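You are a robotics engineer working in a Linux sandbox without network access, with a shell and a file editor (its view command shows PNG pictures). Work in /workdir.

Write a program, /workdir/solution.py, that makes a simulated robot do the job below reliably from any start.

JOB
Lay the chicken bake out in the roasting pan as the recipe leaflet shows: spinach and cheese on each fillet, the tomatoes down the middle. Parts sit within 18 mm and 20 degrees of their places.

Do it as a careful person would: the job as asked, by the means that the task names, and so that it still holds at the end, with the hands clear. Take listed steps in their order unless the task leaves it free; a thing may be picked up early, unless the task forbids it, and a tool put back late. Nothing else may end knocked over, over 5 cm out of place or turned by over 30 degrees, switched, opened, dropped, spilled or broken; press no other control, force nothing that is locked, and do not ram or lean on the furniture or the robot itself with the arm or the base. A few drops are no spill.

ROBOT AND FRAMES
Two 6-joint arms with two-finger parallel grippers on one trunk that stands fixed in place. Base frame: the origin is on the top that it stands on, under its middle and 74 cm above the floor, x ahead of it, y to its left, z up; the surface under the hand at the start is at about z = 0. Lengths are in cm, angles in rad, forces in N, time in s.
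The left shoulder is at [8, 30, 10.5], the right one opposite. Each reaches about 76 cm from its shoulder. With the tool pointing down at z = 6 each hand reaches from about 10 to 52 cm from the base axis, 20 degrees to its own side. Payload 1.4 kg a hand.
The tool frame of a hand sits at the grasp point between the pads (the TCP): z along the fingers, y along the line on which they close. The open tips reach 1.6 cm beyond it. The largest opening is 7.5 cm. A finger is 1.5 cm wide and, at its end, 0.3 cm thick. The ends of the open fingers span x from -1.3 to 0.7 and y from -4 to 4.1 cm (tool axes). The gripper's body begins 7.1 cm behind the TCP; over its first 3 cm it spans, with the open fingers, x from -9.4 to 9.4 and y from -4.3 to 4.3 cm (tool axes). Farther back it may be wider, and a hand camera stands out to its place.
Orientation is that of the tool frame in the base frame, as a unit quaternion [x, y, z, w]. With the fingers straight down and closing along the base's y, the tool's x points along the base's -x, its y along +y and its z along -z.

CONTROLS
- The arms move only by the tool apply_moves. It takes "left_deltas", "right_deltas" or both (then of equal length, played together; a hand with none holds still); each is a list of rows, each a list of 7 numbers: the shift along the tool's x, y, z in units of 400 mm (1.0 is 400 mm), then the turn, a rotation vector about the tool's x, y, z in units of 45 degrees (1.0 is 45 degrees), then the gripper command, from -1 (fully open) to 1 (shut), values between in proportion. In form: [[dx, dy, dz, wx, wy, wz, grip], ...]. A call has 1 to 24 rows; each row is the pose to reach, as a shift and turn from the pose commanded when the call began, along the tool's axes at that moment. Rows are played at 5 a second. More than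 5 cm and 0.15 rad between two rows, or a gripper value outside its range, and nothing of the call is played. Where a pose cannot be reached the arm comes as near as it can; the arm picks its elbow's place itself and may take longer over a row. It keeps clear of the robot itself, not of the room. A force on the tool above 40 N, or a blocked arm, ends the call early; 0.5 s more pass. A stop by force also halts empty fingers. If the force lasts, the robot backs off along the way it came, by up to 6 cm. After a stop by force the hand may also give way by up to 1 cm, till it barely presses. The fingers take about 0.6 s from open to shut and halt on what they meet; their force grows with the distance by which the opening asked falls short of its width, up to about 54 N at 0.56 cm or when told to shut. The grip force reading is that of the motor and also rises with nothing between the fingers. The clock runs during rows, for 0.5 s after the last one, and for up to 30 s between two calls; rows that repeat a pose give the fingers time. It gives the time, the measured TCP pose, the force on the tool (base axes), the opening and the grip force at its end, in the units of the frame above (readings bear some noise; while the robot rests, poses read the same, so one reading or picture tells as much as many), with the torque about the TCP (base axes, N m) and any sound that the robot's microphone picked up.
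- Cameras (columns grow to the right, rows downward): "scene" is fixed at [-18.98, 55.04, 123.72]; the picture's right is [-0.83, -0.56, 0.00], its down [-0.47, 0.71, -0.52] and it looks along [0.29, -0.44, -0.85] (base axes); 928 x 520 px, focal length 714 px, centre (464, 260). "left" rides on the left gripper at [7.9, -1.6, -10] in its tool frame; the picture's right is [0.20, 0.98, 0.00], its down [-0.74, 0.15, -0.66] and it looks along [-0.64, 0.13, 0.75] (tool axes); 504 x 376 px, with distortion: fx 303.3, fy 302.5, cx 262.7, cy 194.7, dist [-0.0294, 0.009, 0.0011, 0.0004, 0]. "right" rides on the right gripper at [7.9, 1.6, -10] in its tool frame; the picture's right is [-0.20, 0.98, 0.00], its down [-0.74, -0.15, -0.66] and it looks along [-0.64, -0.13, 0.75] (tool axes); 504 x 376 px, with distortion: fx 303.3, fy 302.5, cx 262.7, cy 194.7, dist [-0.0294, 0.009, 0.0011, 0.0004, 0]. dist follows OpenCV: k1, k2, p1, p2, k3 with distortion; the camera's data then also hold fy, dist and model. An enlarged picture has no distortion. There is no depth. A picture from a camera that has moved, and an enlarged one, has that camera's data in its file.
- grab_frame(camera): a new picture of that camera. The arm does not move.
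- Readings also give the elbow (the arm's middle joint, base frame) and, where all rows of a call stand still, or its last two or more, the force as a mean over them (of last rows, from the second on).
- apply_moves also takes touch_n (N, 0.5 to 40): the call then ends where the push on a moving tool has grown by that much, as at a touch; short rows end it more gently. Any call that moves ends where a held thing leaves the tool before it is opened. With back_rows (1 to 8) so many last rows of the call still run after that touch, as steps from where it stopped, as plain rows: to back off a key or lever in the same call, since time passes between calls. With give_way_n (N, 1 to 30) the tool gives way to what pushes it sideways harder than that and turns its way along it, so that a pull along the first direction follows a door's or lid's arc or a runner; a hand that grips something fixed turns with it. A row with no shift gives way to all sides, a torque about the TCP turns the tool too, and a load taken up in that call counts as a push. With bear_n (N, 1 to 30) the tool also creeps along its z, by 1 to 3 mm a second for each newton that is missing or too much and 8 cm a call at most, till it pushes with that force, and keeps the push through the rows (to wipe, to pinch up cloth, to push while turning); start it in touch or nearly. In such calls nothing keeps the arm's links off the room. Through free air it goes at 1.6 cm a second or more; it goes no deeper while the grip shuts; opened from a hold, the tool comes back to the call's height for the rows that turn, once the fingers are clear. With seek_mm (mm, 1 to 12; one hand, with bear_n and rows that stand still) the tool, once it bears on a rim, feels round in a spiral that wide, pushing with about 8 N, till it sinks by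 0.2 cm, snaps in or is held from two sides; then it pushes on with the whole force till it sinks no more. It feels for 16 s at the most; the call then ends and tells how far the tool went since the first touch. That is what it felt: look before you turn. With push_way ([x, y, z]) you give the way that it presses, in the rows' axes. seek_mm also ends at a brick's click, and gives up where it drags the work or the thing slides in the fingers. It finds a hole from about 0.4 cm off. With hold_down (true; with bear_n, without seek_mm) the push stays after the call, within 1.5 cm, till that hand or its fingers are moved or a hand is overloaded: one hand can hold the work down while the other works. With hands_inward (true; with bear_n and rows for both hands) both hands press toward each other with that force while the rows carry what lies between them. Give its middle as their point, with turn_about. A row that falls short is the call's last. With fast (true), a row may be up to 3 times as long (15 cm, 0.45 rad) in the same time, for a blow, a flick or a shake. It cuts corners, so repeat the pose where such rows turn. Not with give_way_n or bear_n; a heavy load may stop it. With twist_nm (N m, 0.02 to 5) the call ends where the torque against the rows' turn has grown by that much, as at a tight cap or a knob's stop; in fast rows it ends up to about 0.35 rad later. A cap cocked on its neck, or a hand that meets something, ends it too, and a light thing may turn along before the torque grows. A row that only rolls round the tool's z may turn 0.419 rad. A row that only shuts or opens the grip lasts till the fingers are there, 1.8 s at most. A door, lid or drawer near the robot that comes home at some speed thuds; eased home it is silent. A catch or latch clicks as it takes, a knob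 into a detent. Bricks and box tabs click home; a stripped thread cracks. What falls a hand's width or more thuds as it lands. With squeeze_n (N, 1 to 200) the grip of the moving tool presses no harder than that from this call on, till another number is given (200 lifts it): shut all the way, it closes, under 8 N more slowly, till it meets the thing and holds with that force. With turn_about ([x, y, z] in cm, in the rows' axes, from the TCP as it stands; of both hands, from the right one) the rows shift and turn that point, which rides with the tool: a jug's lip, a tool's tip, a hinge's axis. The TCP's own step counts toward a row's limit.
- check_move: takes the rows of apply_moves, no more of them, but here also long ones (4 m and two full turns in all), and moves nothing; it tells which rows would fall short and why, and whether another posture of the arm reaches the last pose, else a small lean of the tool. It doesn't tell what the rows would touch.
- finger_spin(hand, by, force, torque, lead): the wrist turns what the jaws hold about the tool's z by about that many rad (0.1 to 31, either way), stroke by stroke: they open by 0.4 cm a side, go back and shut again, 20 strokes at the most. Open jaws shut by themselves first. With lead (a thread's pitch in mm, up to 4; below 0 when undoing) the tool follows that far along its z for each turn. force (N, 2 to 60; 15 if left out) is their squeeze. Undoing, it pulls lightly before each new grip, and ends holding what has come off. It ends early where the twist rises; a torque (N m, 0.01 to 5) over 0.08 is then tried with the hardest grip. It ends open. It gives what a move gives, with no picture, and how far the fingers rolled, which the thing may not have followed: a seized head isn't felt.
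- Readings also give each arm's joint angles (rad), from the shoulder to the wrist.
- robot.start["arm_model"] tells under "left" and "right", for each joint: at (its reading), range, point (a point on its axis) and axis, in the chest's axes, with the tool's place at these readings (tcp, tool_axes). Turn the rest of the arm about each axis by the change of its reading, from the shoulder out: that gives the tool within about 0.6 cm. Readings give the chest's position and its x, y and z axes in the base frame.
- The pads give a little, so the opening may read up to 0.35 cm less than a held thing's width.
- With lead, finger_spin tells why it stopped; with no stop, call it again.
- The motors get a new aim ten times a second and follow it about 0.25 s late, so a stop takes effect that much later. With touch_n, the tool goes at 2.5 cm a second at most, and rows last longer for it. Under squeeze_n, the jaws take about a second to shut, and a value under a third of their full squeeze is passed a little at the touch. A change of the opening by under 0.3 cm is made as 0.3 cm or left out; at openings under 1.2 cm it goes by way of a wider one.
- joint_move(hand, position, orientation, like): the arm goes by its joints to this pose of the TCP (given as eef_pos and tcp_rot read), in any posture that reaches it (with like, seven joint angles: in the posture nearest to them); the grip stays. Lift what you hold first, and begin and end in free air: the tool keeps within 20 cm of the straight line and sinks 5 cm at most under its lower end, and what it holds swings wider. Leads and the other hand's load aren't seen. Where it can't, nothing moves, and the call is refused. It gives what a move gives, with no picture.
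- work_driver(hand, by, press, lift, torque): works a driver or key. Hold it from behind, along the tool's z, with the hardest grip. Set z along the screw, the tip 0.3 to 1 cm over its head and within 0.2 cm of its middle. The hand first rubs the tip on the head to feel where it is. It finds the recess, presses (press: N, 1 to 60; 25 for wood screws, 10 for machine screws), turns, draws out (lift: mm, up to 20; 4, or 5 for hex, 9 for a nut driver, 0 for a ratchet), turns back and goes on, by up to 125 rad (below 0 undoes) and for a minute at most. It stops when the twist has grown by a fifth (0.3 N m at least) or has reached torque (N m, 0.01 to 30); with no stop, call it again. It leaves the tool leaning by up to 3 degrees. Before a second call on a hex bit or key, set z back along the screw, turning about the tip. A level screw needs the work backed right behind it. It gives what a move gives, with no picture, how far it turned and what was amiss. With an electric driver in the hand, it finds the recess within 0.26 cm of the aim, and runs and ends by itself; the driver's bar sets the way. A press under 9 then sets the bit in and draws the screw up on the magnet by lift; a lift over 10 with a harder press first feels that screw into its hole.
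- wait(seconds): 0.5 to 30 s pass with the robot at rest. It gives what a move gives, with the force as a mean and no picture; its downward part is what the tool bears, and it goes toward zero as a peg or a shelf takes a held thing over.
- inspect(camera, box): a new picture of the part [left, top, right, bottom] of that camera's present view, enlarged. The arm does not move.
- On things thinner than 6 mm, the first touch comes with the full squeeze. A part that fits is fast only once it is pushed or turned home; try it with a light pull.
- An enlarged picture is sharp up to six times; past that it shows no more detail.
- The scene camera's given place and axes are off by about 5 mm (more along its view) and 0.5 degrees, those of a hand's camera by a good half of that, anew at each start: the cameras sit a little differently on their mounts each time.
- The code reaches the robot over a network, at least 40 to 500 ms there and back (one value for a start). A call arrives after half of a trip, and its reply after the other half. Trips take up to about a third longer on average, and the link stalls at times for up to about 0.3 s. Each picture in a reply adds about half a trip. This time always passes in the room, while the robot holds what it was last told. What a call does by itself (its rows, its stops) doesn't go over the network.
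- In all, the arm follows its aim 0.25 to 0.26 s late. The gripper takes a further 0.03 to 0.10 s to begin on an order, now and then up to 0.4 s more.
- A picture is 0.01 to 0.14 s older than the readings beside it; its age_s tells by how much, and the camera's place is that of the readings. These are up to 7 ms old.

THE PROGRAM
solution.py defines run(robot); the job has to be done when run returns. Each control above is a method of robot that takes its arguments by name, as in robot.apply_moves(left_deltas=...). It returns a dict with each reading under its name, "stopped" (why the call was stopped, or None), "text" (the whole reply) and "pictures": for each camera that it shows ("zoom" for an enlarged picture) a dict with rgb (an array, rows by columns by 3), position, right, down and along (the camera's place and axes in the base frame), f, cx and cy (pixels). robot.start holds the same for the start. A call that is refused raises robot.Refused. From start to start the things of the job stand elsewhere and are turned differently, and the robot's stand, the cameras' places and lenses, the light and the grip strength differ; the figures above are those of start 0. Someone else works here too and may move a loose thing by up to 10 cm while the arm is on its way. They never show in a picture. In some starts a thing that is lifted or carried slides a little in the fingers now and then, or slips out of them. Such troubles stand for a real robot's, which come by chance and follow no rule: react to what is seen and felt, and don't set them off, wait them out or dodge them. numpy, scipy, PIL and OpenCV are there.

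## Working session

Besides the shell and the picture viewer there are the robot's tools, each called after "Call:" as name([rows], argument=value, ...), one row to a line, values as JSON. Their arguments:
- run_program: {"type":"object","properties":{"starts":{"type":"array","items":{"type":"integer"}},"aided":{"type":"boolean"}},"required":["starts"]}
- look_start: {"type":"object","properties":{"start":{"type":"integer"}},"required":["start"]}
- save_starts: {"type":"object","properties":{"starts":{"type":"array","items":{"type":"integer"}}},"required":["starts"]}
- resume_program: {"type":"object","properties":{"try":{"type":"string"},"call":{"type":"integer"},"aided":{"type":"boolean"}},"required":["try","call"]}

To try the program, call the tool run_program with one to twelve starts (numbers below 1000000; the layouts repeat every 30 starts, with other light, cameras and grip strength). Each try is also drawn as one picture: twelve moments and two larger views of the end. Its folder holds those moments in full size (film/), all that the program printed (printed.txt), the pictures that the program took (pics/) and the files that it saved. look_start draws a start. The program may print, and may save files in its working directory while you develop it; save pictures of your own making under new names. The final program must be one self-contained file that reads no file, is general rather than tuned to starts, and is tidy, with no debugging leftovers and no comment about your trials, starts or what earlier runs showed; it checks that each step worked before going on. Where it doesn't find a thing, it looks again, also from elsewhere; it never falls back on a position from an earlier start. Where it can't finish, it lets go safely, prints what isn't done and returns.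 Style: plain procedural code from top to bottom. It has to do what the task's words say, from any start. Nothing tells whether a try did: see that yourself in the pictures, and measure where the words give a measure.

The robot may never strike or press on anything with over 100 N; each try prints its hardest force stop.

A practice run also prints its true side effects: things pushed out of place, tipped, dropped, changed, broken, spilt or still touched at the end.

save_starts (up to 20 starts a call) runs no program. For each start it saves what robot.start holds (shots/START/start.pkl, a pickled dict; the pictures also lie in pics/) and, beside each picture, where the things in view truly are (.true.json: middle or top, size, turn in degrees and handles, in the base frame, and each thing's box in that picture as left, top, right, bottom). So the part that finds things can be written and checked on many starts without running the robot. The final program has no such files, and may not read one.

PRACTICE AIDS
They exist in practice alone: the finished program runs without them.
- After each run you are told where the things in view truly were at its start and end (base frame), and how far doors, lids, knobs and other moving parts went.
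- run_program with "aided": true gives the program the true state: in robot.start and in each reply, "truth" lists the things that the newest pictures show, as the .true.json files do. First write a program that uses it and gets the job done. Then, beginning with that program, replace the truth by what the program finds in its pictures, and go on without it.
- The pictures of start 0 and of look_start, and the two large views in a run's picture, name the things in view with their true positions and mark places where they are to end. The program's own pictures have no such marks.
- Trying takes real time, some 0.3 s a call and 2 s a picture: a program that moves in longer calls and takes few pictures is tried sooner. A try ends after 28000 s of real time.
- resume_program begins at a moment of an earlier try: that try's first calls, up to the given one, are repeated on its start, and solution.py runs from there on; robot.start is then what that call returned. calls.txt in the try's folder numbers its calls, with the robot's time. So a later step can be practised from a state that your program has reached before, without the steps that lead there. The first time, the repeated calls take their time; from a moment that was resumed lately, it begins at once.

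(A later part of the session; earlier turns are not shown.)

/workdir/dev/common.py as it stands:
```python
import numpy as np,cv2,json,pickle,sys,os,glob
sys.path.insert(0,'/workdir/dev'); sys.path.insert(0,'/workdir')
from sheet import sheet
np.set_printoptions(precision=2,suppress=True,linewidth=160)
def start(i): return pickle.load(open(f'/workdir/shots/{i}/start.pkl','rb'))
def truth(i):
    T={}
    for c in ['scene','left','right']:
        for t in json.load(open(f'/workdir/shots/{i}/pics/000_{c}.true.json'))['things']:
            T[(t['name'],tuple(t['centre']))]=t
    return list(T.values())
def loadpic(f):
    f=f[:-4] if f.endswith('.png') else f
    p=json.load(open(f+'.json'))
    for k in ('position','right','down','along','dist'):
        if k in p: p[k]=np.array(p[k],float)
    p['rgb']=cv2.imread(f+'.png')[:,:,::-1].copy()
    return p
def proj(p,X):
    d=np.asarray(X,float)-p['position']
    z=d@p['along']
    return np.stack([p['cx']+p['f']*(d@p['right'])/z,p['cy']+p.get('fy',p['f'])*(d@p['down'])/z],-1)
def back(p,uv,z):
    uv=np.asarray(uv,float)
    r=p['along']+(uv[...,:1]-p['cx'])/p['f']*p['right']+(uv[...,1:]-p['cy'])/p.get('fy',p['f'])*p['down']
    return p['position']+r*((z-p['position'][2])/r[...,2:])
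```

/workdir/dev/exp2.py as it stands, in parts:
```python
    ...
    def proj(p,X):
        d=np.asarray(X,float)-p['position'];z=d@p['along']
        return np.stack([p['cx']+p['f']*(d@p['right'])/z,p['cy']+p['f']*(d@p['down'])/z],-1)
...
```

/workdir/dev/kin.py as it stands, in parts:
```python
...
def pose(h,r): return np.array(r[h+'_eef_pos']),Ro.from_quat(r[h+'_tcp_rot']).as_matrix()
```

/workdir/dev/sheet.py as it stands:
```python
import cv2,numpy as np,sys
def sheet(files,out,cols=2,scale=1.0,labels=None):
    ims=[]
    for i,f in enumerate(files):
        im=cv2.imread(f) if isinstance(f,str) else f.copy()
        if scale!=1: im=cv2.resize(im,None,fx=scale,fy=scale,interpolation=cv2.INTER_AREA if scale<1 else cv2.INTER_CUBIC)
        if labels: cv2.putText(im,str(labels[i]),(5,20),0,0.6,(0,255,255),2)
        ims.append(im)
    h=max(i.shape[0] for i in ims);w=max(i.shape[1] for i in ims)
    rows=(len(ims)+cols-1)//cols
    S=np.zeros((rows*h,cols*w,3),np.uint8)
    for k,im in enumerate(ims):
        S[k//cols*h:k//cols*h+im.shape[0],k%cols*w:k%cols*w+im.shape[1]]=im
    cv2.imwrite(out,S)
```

Call:
run_program(starts=[12,2,9,13,16,4,10], aided=true)

```text
start 12: the program ran to its end; ended at 89 s after 67 calls; force stops 0; side effects: none; picture: runs/007_start12/film.png
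truly, at the start (base frame, cm): foil-lined roasting pan middle [32.9, 14.2, 2.0], turned -84.0 degrees; raw chicken fillet middle [40.9, 50.9, 1.5], turned 6.0 degrees; spinach portion middle [47.3, -10.3, 1.2], turned -90.0 degrees; mozzarella round middle [47.3, -17.7, 1.2], turned -90.0 degrees; red cherry tomato middle [33.9, -24.7, 1.7], turned -90.0 degrees; raw chicken fillet middle [42.5, 42.1, 1.5], turned -166.0 degrees; spinach portion middle [40.6, -10.3, 1.2], turned -40.0 degrees; cheddar round middle [33.9, -17.7, 1.2], turned -90.0 degrees; yellow cherry tomato middle [49.3, -24.0, 1.7], turned 129.0 degrees; spinach portion middle [33.9, -10.3, 1.2], turned 10.0 degrees; cheddar round middle [10.6, -17.6, 0.8], turned -148.0 degrees; yellow cherry tomato middle [40.6, -24.7, 1.7], turned -90.0 degrees; raw chicken fillet middle [29.1, 39.7, 1.5], turned -174.0 degrees; spinach portion middle [26.0, -13.0, 1.2], turned 28.0 degrees; mozzarella round middle [40.6, -17.7, 1.2], turned -90.0 degrees; red cherry tomato middle [27.2, -24.7, 1.7], turned -90.0 degrees
truly, at the end (base frame, cm): foil-lined roasting pan middle [32.9, 14.2, 2.0], turned -84.0 degrees; raw chicken fillet middle [40.9, 50.9, 1.5], turned 6.0 degrees; spinach portion middle [47.3, -10.3, 1.2], turned -90.0 degrees; mozzarella round middle [47.3, -17.7, 1.2], turned -90.0 degrees; red cherry tomato middle [33.9, -24.7, 1.7], turned -90.0 degrees; raw chicken fillet middle [42.5, 42.1, 1.5], turned -166.0 degrees; spinach portion middle [40.6, -10.3, 1.2], turned -40.0 degrees; cheddar round middle [33.9, -17.7, 1.2], turned -90.0 degrees; yellow cherry tomato middle [49.3, -24.0, 1.7], turned 129.0 degrees; raw chicken fillet middle [27.5, 48.5, 1.5], turned 14.0 degrees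; spinach portion middle [33.9, -10.3, 1.2], turned 10.0 degrees; cheddar round middle [10.6, -17.6, 0.8], turned -148.0 degrees; yellow cherry tomato middle [40.6, -24.7, 1.7], turned -90.0 degrees; raw chicken fillet middle [29.1, 39.7, 1.5], turned -174.0 degrees; spinach portion middle [26.0, -13.0, 1.2], turned 28.0 degrees; mozzarella round middle [40.6, -17.7, 1.2], turned -90.0 degrees

start 2: the program ran to its end; ended at 86 s after 63 calls; force stops 0; side effects: none; picture: runs/007_start2/film.png
truly, at the start (base frame, cm): foil-lined roasting pan middle [28.9, 1.6, 2.0], turned -7.0 degrees; raw chicken fillet middle [40.9, 38.1, 1.5], turned 27.0 degrees; spinach portion middle [47.3, -20.3, 1.2], turned -90.0 degrees; mozzarella round middle [47.2, -28.7, 1.2], turned -52.0 degrees; red cherry tomato middle [32.6, -33.0, 1.7], turned -179.0 degrees; raw chicken fillet middle [40.6, 29.4, 1.5], turned -161.0 degrees; spinach portion middle [40.6, -20.3, 1.2], turned -40.0 degrees; cheddar round middle [33.9, -27.7, 1.2], turned -90.0 degrees; yellow cherry tomato middle [49.9, -37.5, 1.7], turned 149.0 degrees; raw chicken fillet middle [25.2, 34.6, 1.5], turned 19.0 degrees; spinach portion middle [33.9, -20.3, 1.2], turned 10.0 degrees; cheddar round middle [13.4, -37.1, 0.8], turned -103.0 degrees; yellow cherry tomato middle [44.1, -35.8, 1.7], turned 139.0 degrees; raw chicken fillet middle [27.5, 25.9, 1.5], turned -169.0 degrees; spinach portion middle [25.4, -21.4, 1.2], turned -70.0 degrees; mozzarella round middle [40.6, -27.7, 1.2], turned -90.0 degrees
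truly, at the end (base frame, cm): foil-lined roasting pan middle [28.9, 1.6, 2.0], turned -7.0 degrees; raw chicken fillet middle [40.9, 38.1, 1.5], turned 27.0 degrees; spinach portion middle [47.3, -20.3, 1.2], turned -90.0 degrees; mozzarella round middle [47.2, -28.7, 1.2], turned -52.0 degrees; red cherry tomato middle [32.6, -33.0, 1.7], turned -179.0 degrees; raw chicken fillet middle [40.6, 29.4, 1.5], turned -161.0 degrees; spinach portion middle [40.6, -20.3, 1.2], turned -40.0 degrees; cheddar round middle [33.9, -27.7, 1.2], turned -90.0 degrees; yellow cherry tomato middle [49.9, -37.5, 1.7], turned 149.0 degrees; raw chicken fillet middle [25.2, 34.6, 1.5], turned 19.0 degrees; spinach portion middle [33.9, -20.3, 1.2], turned 10.0 degrees; cheddar round middle [13.4, -37.1, 0.8], turned -103.0 degrees; yellow cherry tomato middle [44.1, -35.8, 1.7], turned 139.0 degrees; raw chicken fillet middle [27.5, 25.9, 1.5], turned -169.0 degrees; spinach portion middle [25.4, -21.4, 1.2], turned -70.0 degrees; mozzarella round middle [40.6, -27.7, 1.2], turned -90.0 degrees

start 9: the program ran to its end; ended at 92 s after 63 calls; force stops 0; side effects: none; picture: runs/007_start9/film.png
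truly, at the start (base frame, cm): foil-lined roasting pan middle [35.2, 24.1, 2.0], turned -89.0 degrees; raw chicken fillet middle [44.1, 56.5, 1.5], turned -4.0 degrees; spinach portion middle [47.3, -0.3, 1.2], turned -90.0 degrees; mozzarella round middle [47.1, -9.9, 1.2], turned -123.0 degrees; red cherry tomato middle [33.9, -14.7, 1.7], turned -90.0 degrees; raw chicken fillet middle [44.1, 47.5, 1.5], turned -176.0 degrees; spinach portion middle [40.6, -0.3, 1.2], turned -40.0 degrees; cheddar round middle [33.9, -7.7, 1.2], turned -90.0 degrees; yellow cherry tomato middle [46.0, -17.9, 1.7], turned 134.0 degrees; raw chicken fillet middle [31.9, 57.5, 1.5], turned 124.0 degrees; spinach portion middle [33.9, -0.3, 1.2], turned 10.0 degrees; cheddar round middle [11.8, -5.1, 0.8], turned 69.0 degrees; yellow cherry tomato middle [40.6, -14.7, 1.7], turned -90.0 degrees; raw chicken fillet middle [30.5, 47.5, 1.5], turned 176.0 degrees; spinach portion middle [25.6, -0.9, 1.2], turned 81.0 degrees; mozzarella round middle [40.6, -7.7, 1.2], turned -90.0 degrees
truly, at the end (base frame, cm): foil-lined roasting pan middle [35.2, 24.1, 2.0], turned -89.0 degrees; raw chicken fillet middle [44.1, 56.5, 1.5], turned -4.0 degrees; spinach portion middle [47.3, -0.3, 1.2], turned -90.0 degrees; mozzarella round middle [47.1, -9.9, 1.2], turned -123.0 degrees; red cherry tomato middle [33.9, -14.7, 1.7], turned -90.0 degrees; raw chicken fillet middle [44.1, 47.5, 1.5], turned -176.0 degrees; spinach portion middle [40.6, -0.3, 1.2], turned -40.0 degrees; cheddar round middle [33.9, -7.7, 1.2], turned -90.0 degrees; yellow cherry tomato middle [46.0, -17.9, 1.7], turned 134.0 degrees; raw chicken fillet middle [31.9, 57.5, 1.5], turned 124.0 degrees; spinach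 portion middle [33.9, -0.3, 1.2], turned 10.0 degrees; cheddar round middle [11.8, -5.1, 0.8], turned 69.0 degrees; yellow cherry tomato middle [40.6, -14.7, 1.7], turned -90.0 degrees; raw chicken fillet middle [30.5, 47.5, 1.5], turned 176.0 degrees; spinach portion middle [25.6, -0.9, 1.2], turned 81.0 degrees; mozzarella round middle [40.6, -7.7, 1.2], turned -90.0 degrees

start 13: the program ran to its end; ended at 84 s after 63 calls; force stops 0; side effects: none; picture: runs/007_start13/film.png
truly, at the start (base frame, cm): foil-lined roasting pan middle [31.6, -2.0, 2.0], turned -23.0 degrees; raw chicken fillet middle [39.2, 35.2, 1.5], turned 7.0 degrees; spinach portion middle [46.4, -26.0, 1.2], turned -92.0 degrees; mozzarella round middle [46.1, -33.4, 1.2], turned -92.0 degrees; red cherry tomato middle [35.2, -39.3, 1.7], turned -178.0 degrees; raw chicken fillet middle [40.9, 26.4, 1.5], turned -165.0 degrees; spinach portion middle [39.7, -25.8, 1.2], turned -42.0 degrees; cheddar round middle [32.8, -32.9, 1.2], turned -92.0 degrees; yellow cherry tomato middle [48.5, -40.5, 1.7], turned -26.0 degrees; raw chicken fillet middle [25.8, 32.5, 1.5], turned 15.0 degrees; spinach portion middle [33.0, -25.6, 1.2], turned 8.0 degrees; cheddar round middle [26.1, -32.7, 1.2], turned -92.0 degrees; yellow cherry tomato middle [40.2, -38.4, 1.7], turned -134.0 degrees; raw chicken fillet middle [27.6, 23.7, 1.5], turned -173.0 degrees; spinach portion middle [25.4, -26.4, 1.2], turned -61.0 degrees; mozzarella round middle [39.5, -33.2, 1.2], turned -92.0 degrees
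truly, at the end (base frame, cm): foil-lined roasting pan middle [31.6, -2.0, 2.0], turned -23.0 degrees; raw chicken fillet middle [39.2, 35.2, 1.5], turned 7.0 degrees; spinach portion middle [46.4, -26.0, 1.2], turned -92.0 degrees; mozzarella round middle [46.1, -33.4, 1.2], turned -92.0 degrees; red cherry tomato middle [35.2, -39.3, 1.7], turned -178.0 degrees; raw chicken fillet middle [40.9, 26.4, 1.5], turned -165.0 degrees; spinach portion middle [39.7, -25.8, 1.2], turned -42.0 degrees; cheddar round middle [32.8, -32.9, 1.2], turned -92.0 degrees; yellow cherry tomato middle [48.5, -40.5, 1.7], turned -26.0 degrees; raw chicken fillet middle [25.8, 32.5, 1.5], turned 15.0 degrees; spinach portion middle [33.0, -25.6, 1.2], turned 8.0 degrees; cheddar round middle [26.1, -32.7, 1.2], turned -92.0 degrees; yellow cherry tomato middle [40.2, -38.4, 1.7], turned -134.0 degrees; raw chicken fillet middle [27.6, 23.7, 1.5], turned -173.0 degrees; spinach portion middle [25.4, -26.4, 1.2], turned -61.0 degrees; mozzarella round middle [39.5, -33.2, 1.2], turned -92.0 degrees

start 16: the program ran to its end; ended at 94 s after 63 calls; force stops 0; side effects: none; picture: runs/007_start16/film.png
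truly, at the start (base frame, cm): foil-lined roasting pan middle [37.3, 3.0, 2.0], turned -90.0 degrees; raw chicken fillet middle [40.0, 39.4, 1.5], turned 8.0 degrees; spinach portion middle [47.3, -20.3, 1.2], turned -90.0 degrees; mozzarella round middle [47.3, -27.7, 1.2], turned -90.0 degrees; red cherry tomato middle [33.8, -33.8, 1.7], turned -6.0 degrees; raw chicken fillet middle [41.9, 30.6, 1.5], turned -164.0 degrees; spinach portion middle [40.6, -20.3, 1.2], turned -40.0 degrees; cheddar round middle [33.9, -27.7, 1.2], turned -90.0 degrees; yellow cherry tomato middle [47.3, -34.7, 1.7], turned -90.0 degrees; spinach portion middle [33.9, -20.3, 1.2], turned 10.0 degrees; cheddar round middle [17.1, -25.9, 0.8], turned 132.0 degrees; yellow cherry tomato middle [38.6, -33.4, 1.7], turned -164.0 degrees; raw chicken fillet middle [26.4, 27.1, 1.5], turned -2.0 degrees; spinach portion middle [27.2, -20.3, 1.2], turned 60.0 degrees; mozzarella round middle [40.6, -27.7, 1.2], turned -90.0 degrees; red cherry tomato middle [25.1, -33.4, 1.7], turned -125.0 degrees
truly, at the end (base frame, cm): foil-lined roasting pan middle [37.3, 3.0, 2.0], turned -90.0 degrees; raw chicken fillet middle [40.0, 39.4, 1.5], turned 8.0 degrees; spinach portion middle [47.3, -20.3, 1.2], turned -90.0 degrees; mozzarella round middle [47.3, -27.7, 1.2], turned -90.0 degrees; red cherry tomato middle [33.8, -33.8, 1.7], turned -6.0 degrees; raw chicken fillet middle [41.9, 30.6, 1.5], turned -164.0 degrees; spinach portion middle [40.6, -20.3, 1.2], turned -40.0 degrees; cheddar round middle [33.9, -27.7, 1.2], turned -90.0 degrees; yellow cherry tomato middle [47.3, -34.7, 1.7], turned -90.0 degrees; raw chicken fillet middle [26.7, 36.5, 1.5], turned 16.0 degrees; spinach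 portion middle [33.9, -20.3, 1.2], turned 10.0 degrees; cheddar round middle [17.1, -25.9, 0.8], turned 132.0 degrees; yellow cherry tomato middle [38.6, -33.4, 1.7], turned -164.0 degrees; raw chicken fillet middle [26.4, 27.1, 1.5], turned -2.0 degrees; spinach portion middle [27.2, -20.3, 1.2], turned 60.0 degrees; mozzarella round middle [40.6, -27.7, 1.2], turned -90.0 degrees

start 4: the program ran to its end; ended at 99 s after 67 calls; force stops 0; side effects: none; picture: runs/007_start4/film.png
truly, at the start (base frame, cm): foil-lined roasting pan middle [36.8, 13.9, 2.0], turned -86.0 degrees; raw chicken fillet middle [39.5, 52.1, 1.5], turned 10.0 degrees; spinach portion middle [47.3, -10.3, 1.2], turned -90.0 degrees; mozzarella round middle [47.3, -17.7, 1.2], turned -90.0 degrees; red cherry tomato middle [33.9, -24.7, 1.7], turned -90.0 degrees; raw chicken fillet middle [41.7, 43.4, 1.5], turned -162.0 degrees; spinach portion middle [40.6, -10.3, 1.2], turned -40.0 degrees; cheddar round middle [33.7, -19.7, 1.2], turned -1.0 degrees; yellow cherry tomato middle [47.3, -24.7, 1.7], turned -90.0 degrees; raw chicken fillet middle [26.3, 48.8, 1.5], turned 18.0 degrees; spinach portion middle [33.9, -10.3, 1.2], turned 10.0 degrees; cheddar round middle [13.6, -17.7, 0.8], turned -172.0 degrees; yellow cherry tomato middle [40.6, -24.7, 1.7], turned -90.0 degrees; raw chicken fillet middle [28.5, 40.0, 1.5], turned -170.0 degrees; spinach portion middle [27.2, -10.3, 1.2], turned 60.0 degrees; mozzarella round middle [40.6, -17.7, 1.2], turned -90.0 degrees
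truly, at the end (base frame, cm): foil-lined roasting pan middle [36.8, 13.9, 2.0], turned -86.0 degrees; raw chicken fillet middle [39.5, 52.1, 1.5], turned 10.0 degrees; spinach portion middle [47.3, -10.3, 1.2], turned -90.0 degrees; mozzarella round middle [47.3, -17.7, 1.2], turned -90.0 degrees; raw chicken fillet middle [41.7, 43.4, 1.5], turned -162.0 degrees; spinach portion middle [40.6, -10.3, 1.2], turned -40.0 degrees; raw chicken fillet middle [26.3, 48.8, 1.5], turned 18.0 degrees; cheddar round middle [13.6, -17.7, 0.8], turned -172.0 degrees; raw chicken fillet middle [28.5, 40.0, 1.5], turned -170.0 degrees; spinach portion middle [27.2, -10.3, 1.2], turned 60.0 degrees; red cherry tomato middle [26.2, -27.1, 1.7], turned -48.0 degrees; white tray middle [34.0, 46.1, 0.6], turned -76.0 degrees; steel tray middle [37.3, -17.5, 0.6], turned -90.0 degrees

start 10: the program ran to its end; ended at 83 s after 63 calls; force stops 0; side effects: none; picture: runs/007_start10/film.png
truly, at the start (base frame, cm): foil-lined roasting pan middle [33.0, 4.0, 2.0], turned -99.0 degrees; raw chicken fillet middle [39.5, 39.3, 1.5], turned -5.0 degrees; spinach portion middle [47.3, -20.3, 1.2], turned -90.0 degrees; mozzarella round middle [47.3, -27.7, 1.2], turned -90.0 degrees; red cherry tomato middle [33.9, -34.7, 1.7], turned -90.0 degrees; raw chicken fillet middle [40.8, 30.8, 1.5], turned -177.0 degrees; spinach portion middle [40.6, -20.3, 1.2], turned -40.0 degrees; cheddar round middle [33.2, -29.3, 1.2], turned 161.0 degrees; yellow cherry tomato middle [53.7, -37.6, 1.3], turned 12.0 degrees; raw chicken fillet middle [25.9, 39.5, 1.5], turned 3.0 degrees; spinach portion middle [33.9, -20.3, 1.2], turned 10.0 degrees; cheddar round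 middle [16.0, -25.7, 0.8], turned -106.0 degrees; yellow cherry tomato middle [40.6, -34.7, 1.7], turned -90.0 degrees; raw chicken fillet middle [25.7, 30.5, 1.5], turned 175.0 degrees; spinach portion middle [27.2, -20.3, 1.2], turned 60.0 degrees; mozzarella round middle [40.9, -29.4, 1.2], turned -160.0 degrees
truly, at the end (base frame, cm): foil-lined roasting pan middle [33.0, 4.0, 2.0], turned -99.0 degrees; raw chicken fillet middle [39.5, 39.3, 1.5], turned -5.0 degrees; spinach portion middle [47.3, -20.3, 1.2], turned -90.0 degrees; red cherry tomato middle [33.9, -34.7, 1.7], turned -90.0 degrees; raw chicken fillet middle [40.8, 30.8, 1.5], turned -177.0 degrees; spinach portion middle [40.6, -20.3, 1.2], turned -40.0 degrees; cheddar round middle [33.2, -29.3, 1.2], turned 161.0 degrees; yellow cherry tomato middle [53.7, -37.6, 1.3], turned 12.0 degrees; raw chicken fillet middle [25.9, 39.5, 1.5], turned 3.0 degrees; spinach portion middle [33.9, -20.3, 1.2], turned 10.0 degrees; cheddar round middle [16.0, -25.7, 0.8], turned -106.0 degrees; yellow cherry tomato middle [40.6, -34.7, 1.7], turned -90.0 degrees; raw chicken fillet middle [25.7, 30.5, 1.5], turned 175.0 degrees; spinach portion middle [27.2, -20.3, 1.2], turned 60.0 degrees; mozzarella round middle [40.9, -29.4, 1.2], turned -160.0 degrees; red cherry tomato middle [18.2, -36.8, 1.3], turned 177.0 degrees
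```

```bash
cd /workdir; python3 - <<'E'
import sys;sys.path.insert(0,'dev')
from vis import *
s,log=pickle.load(open(f'runs/007_start12/log.pkl','rb'))
ims=[]
for l in [l for l in log if l['h']=='zoom']:
    p=l['g']['pictures']['zoom'];t,R=pose('left',l['r'])
    im=np.ascontiguousarray(((p['rgb'][:,:,::-1]/255.)**.6*255).astype(np.uint8))
    d=R.T@(p['position']-t);print(d)
    for a in range(-10,11,2):
        for z in range(-14,3,2):
            X=[a,np.sign(d[1])*3.75,z] if not ims else [0,a,z]
            u=proj(p,t+R@X).astype(int)
            cv2.circle(im,tuple(u.tolist()),2 if a or z else 5,(0,0,255) if z and a else (0,255,0),-1)
    ims.append(im[:,150:780])
sheet(ims,'dev/a.png',2,1.3)
L=[l for l in log if l['h']=='right']
sheet([l['g']['pictures']['right']['rgb'][:,:,::-1] for l in L],'dev/b.png',5,0.6,list(range(20)))
E
```

```text
[ -1.36 -47.85  -3.63]
[43.54 -0.84 -3.57]
```

View /workdir/dev/a.png

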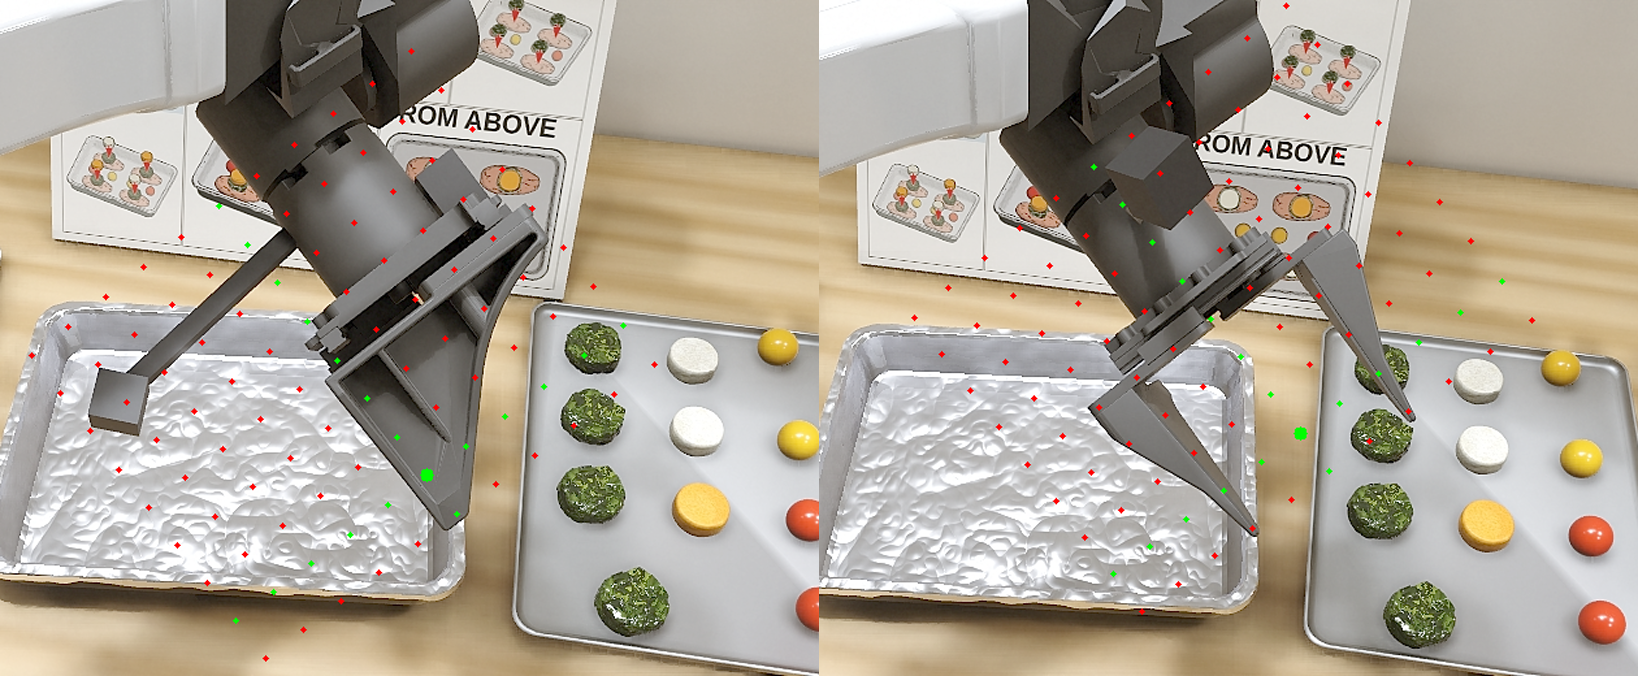

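View /workdir/dev/b.png

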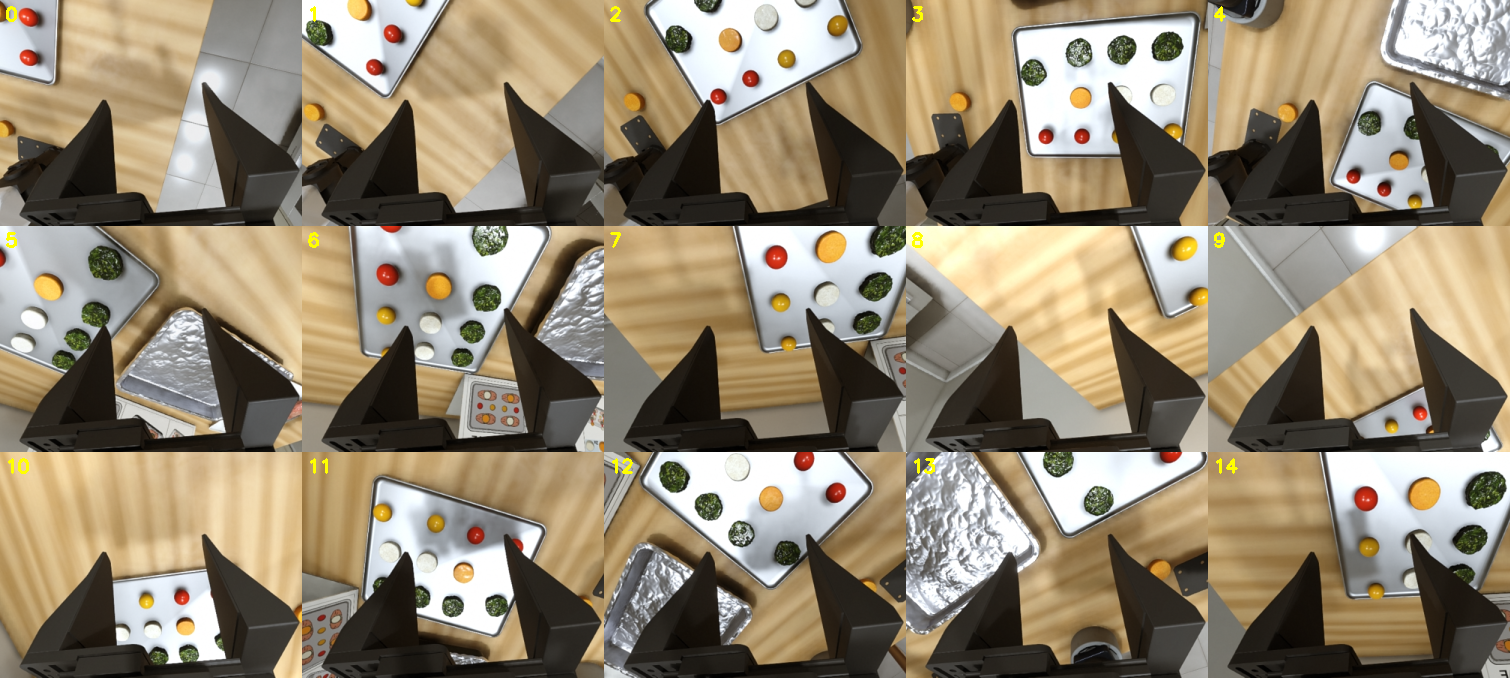

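```bash
cd /workdir; ls; ls dev runs; cat dev/kin.py; cat dev/common.py; cat dev/exp3.py
```

```text
dev
pics
runs
shots
solution.py
start0
dev:
a.png
b.png
cams.pkl
common.py
exp1.py
exp2.py
exp3.py
fitmodel.py
kin.py
leaflet_rect.png
s0.png
s1.png
s2.png
sheet.py
vis.py

runs:
002_start1
003_start16
004_start16
005_start10
005_start14
005_start4
005_start9
006_start0
006_start13
006_start17
006_start2
006_start5
006_start9
007_start10
007_start12
007_start13
007_start16
007_start2
007_start4
007_start9
import numpy as np
from scipy.spatial.transform import Rotation as Ro
BASE={'left':np.array([6.,30.,10.5]),'right':np.array([6.,-30.,10.5])}
LIM=np.array([[-2.5,2.5],[-1.5359,2.0595],[0.0349,3.0543],[-1.5359,1.5359],[-1.53,1.53],[-2.0595,2.0595]])
def rx(a): c,s=np.cos(a),np.sin(a); return np.array([[1,0,0],[0,c,-s],[0,s,c]])
def ry(a): c,s=np.cos(a),np.sin(a); return np.array([[c,0,s],[0,1,0],[-s,0,c]])
def rz(a): c,s=np.cos(a),np.sin(a); return np.array([[c,-s,0],[s,c,0],[0,0,1]])
def att(head,tilt,side=0): return rz(head)@rx(side)@ry(np.pi-tilt)
def fk(h,q):
    R=rz(q[0]);p=BASE[h]+R@[2,0,0]
    p=p+R@ry(q[1])@[0,0,26.4]+R@ry(q[1]+q[2]-0.2402)@[0,0,25.22]
    R=R@ry(q[1]+q[2]+q[3]);p=p+R@[0,0,7.4]
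    R=R@rx(q[4])@rz(q[5])
    return p+R@[4.4,0,16.63],R
def ik(h,p,R):
    w=p-R@[4.4,0,16.63]-BASE[h]
    q0=np.arctan2(w[1],w[0]);M=rz(-q0)@R
    q4=-np.arcsin(M[1,2]);pit=np.arctan2(M[0,2],M[2,2])%(2*np.pi);q5=np.arctan2(M[1,0],M[1,1])
    r=np.hypot(w[0],w[1])-2-7.4*np.sin(pit);z=w[2]-7.4*np.cos(pit)
    c=(r*r+z*z-26.4**2-25.22**2)/(2*26.4*25.22)
    if abs(c)>1: return None
    e=np.arccos(c);q1=np.arctan2(r,z)-np.arctan2(25.22*np.sin(e),26.4+25.22*c)
    q2=e+0.2402
    return np.array([q0,q1,q2,pit-q1-q2,q4,q5])
def margin(q): return -9 if q is None else min((q-LIM[:,0]).min(),(LIM[:,1]-q).min())
def qread(h,r):
    a=r[h+'_joint angles'];s=1 if h=='right' else -1
    return np.array([s*a[0],a[1],a[3],a[4],s*(a[5]-np.pi/2),s*a[6]])
def pose(h,r): return np.array(r[h+'_eef_pos']),Ro.from_quat(r[h+'_tcp_rot']).as_matrix()
import numpy as np,cv2,json,pickle,sys,os,glob
sys.path.insert(0,'/workdir/dev'); sys.path.insert(0,'/workdir')
from sheet import sheet
np.set_printoptions(precision=2,suppress=True,linewidth=160)
def start(i): return pickle.load(open(f'/workdir/shots/{i}/start.pkl','rb'))
def truth(i):
    T={}
    for c in ['scene','left','right']:
        for t in json.load(open(f'/workdir/shots/{i}/pics/000_{c}.true.json'))['things']:
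            T[(t['name'],tuple(t['centre']))]=t
    return list(T.values())
def loadpic(f):
    f=f[:-4] if f.endswith('.png') else f
    p=json.load(open(f+'.json'))
    for k in ('position','right','down','along','dist'):
        if k in p: p[k]=np.array(p[k],float)
    p['rgb']=cv2.imread(f+'.png')[:,:,::-1].copy()
    return p
def proj(p,X):
    d=np.asarray(X,float)-p['position']
    z=d@p['along']
    return np.stack([p['cx']+p['f']*(d@p['right'])/z,p['cy']+p.get('fy',p['f'])*(d@p['down'])/z],-1)
def back(p,uv,z):
    uv=np.asarray(uv,float)
    r=p['along']+(uv[...,:1]-p['cx'])/p['f']*p['right']+(uv[...,1:]-p['cy'])/p.get('fy',p['f'])*p['down']
    return p['position']+r*((z-p['position'][2])/r[...,2:])
import pickle
def run(robot):
    log=[]
    cmd={h:pose(h,robot.start) for h in BASE}
    def goq(h,q1,grip=-1):
        p0,R0=cmd[h];q0=ik(h,p0,R0)
        n=1
        while True:
            P=[fk(h,q0+(q1-q0)*k/n) for k in range(n+1)]
            if all(np.linalg.norm(a[0]-b[0])<4 and Ro.from_matrix(a[1].T@b[1]).magnitude()<0.14 for a,b in zip(P,P[1:])): break
            n+=1
        P=P[1:]+[P[-1]]*2
        while P:
            p0,R0=cmd[h];c=P[:24];P=P[24:]
            rows=[[*(R0.T@(a-p0)/40),*(Ro.from_matrix(R0.T@B).as_rotvec()/(np.pi/4)),grip] for a,B in c]
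            r=robot.apply_moves(**{h+'_deltas':[[float(x) for x in w] for w in rows]})
            if r['stopped'] or 'out of reach' in r['text']: print(h,q1,r['stopped'],[l for l in r['text'].split('\n') if 'reach' in l])
            cmd[h]=c[-1]
        return r
    def shot(h,q,grip=-1):
        r=goq(h,np.array(q,float),grip);log.append(dict(cmd=cmd[h],r=r,g=robot.grab_frame(camera=h),h=h))
    log.append(dict(g=robot.grab_frame(camera='scene'),h='scene'))
    for h,s in (('left',-1),('right',1)):
        for a in (-65,-40,-15,10,35): shot(h,[s*np.radians(a),0.05,1.6,1.45,-s*0.4,s*1.57])
        for a in (55,30,5,-20): shot(h,[s*np.radians(a),0.15,1.5,1.4,0,0])
        for a in (-20,5,30,55,75): shot(h,[s*np.radians(a),0.05,1.6,1.45,s*0.4,-s*1.57])
        shot(h,[s*np.radians(10),0.25,1.5,1.38,0,0])
        if h=='left' and robot.start['pictures']['scene']['position'][2]<65:
            sc=robot.start['pictures']['scene']
            for ax in (1,0):
                best=None
                for q3 in np.arange(-.5,1.5,.1):
                  for q4 in np.arange(-1.2,1.2,.1):
                    for q5 in np.arange(-2,2,.1):
                        q=np.array([-0.7,0.15,1.5,q3,q4,q5]);t,R=fk(h,q);d=sc['position']-t+R@[3,0,5];d/=np.linalg.norm(d)
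                        v=abs(d@R[:,ax])+.02*q3
                        if t[0]<42 and (best is None or v>best[0]):best=v,q
                r=goq(h,best[1]);t,R=pose(h,r);d=t-R@[3,0,5]-sc['position'];z=d@sc['along']
                u=sc['cx']+sc['f']*(d@sc['right'])/z;v=sc['cy']+sc['f']*(d@sc['down'])/z;w=sc['f']*15/z
                log.append(dict(r=r,g=robot.inspect(camera='scene',box=[int(max(0,u-w)),int(max(0,v-w)),int(min(928,u+w)),int(min(520,v+w))]),h='zoom'))
        goq(h,np.array([s*np.radians(-40),0.05,1.7,1.3,0,0]))
    pickle.dump((robot.start,log),open('log.pkl','wb'))
```

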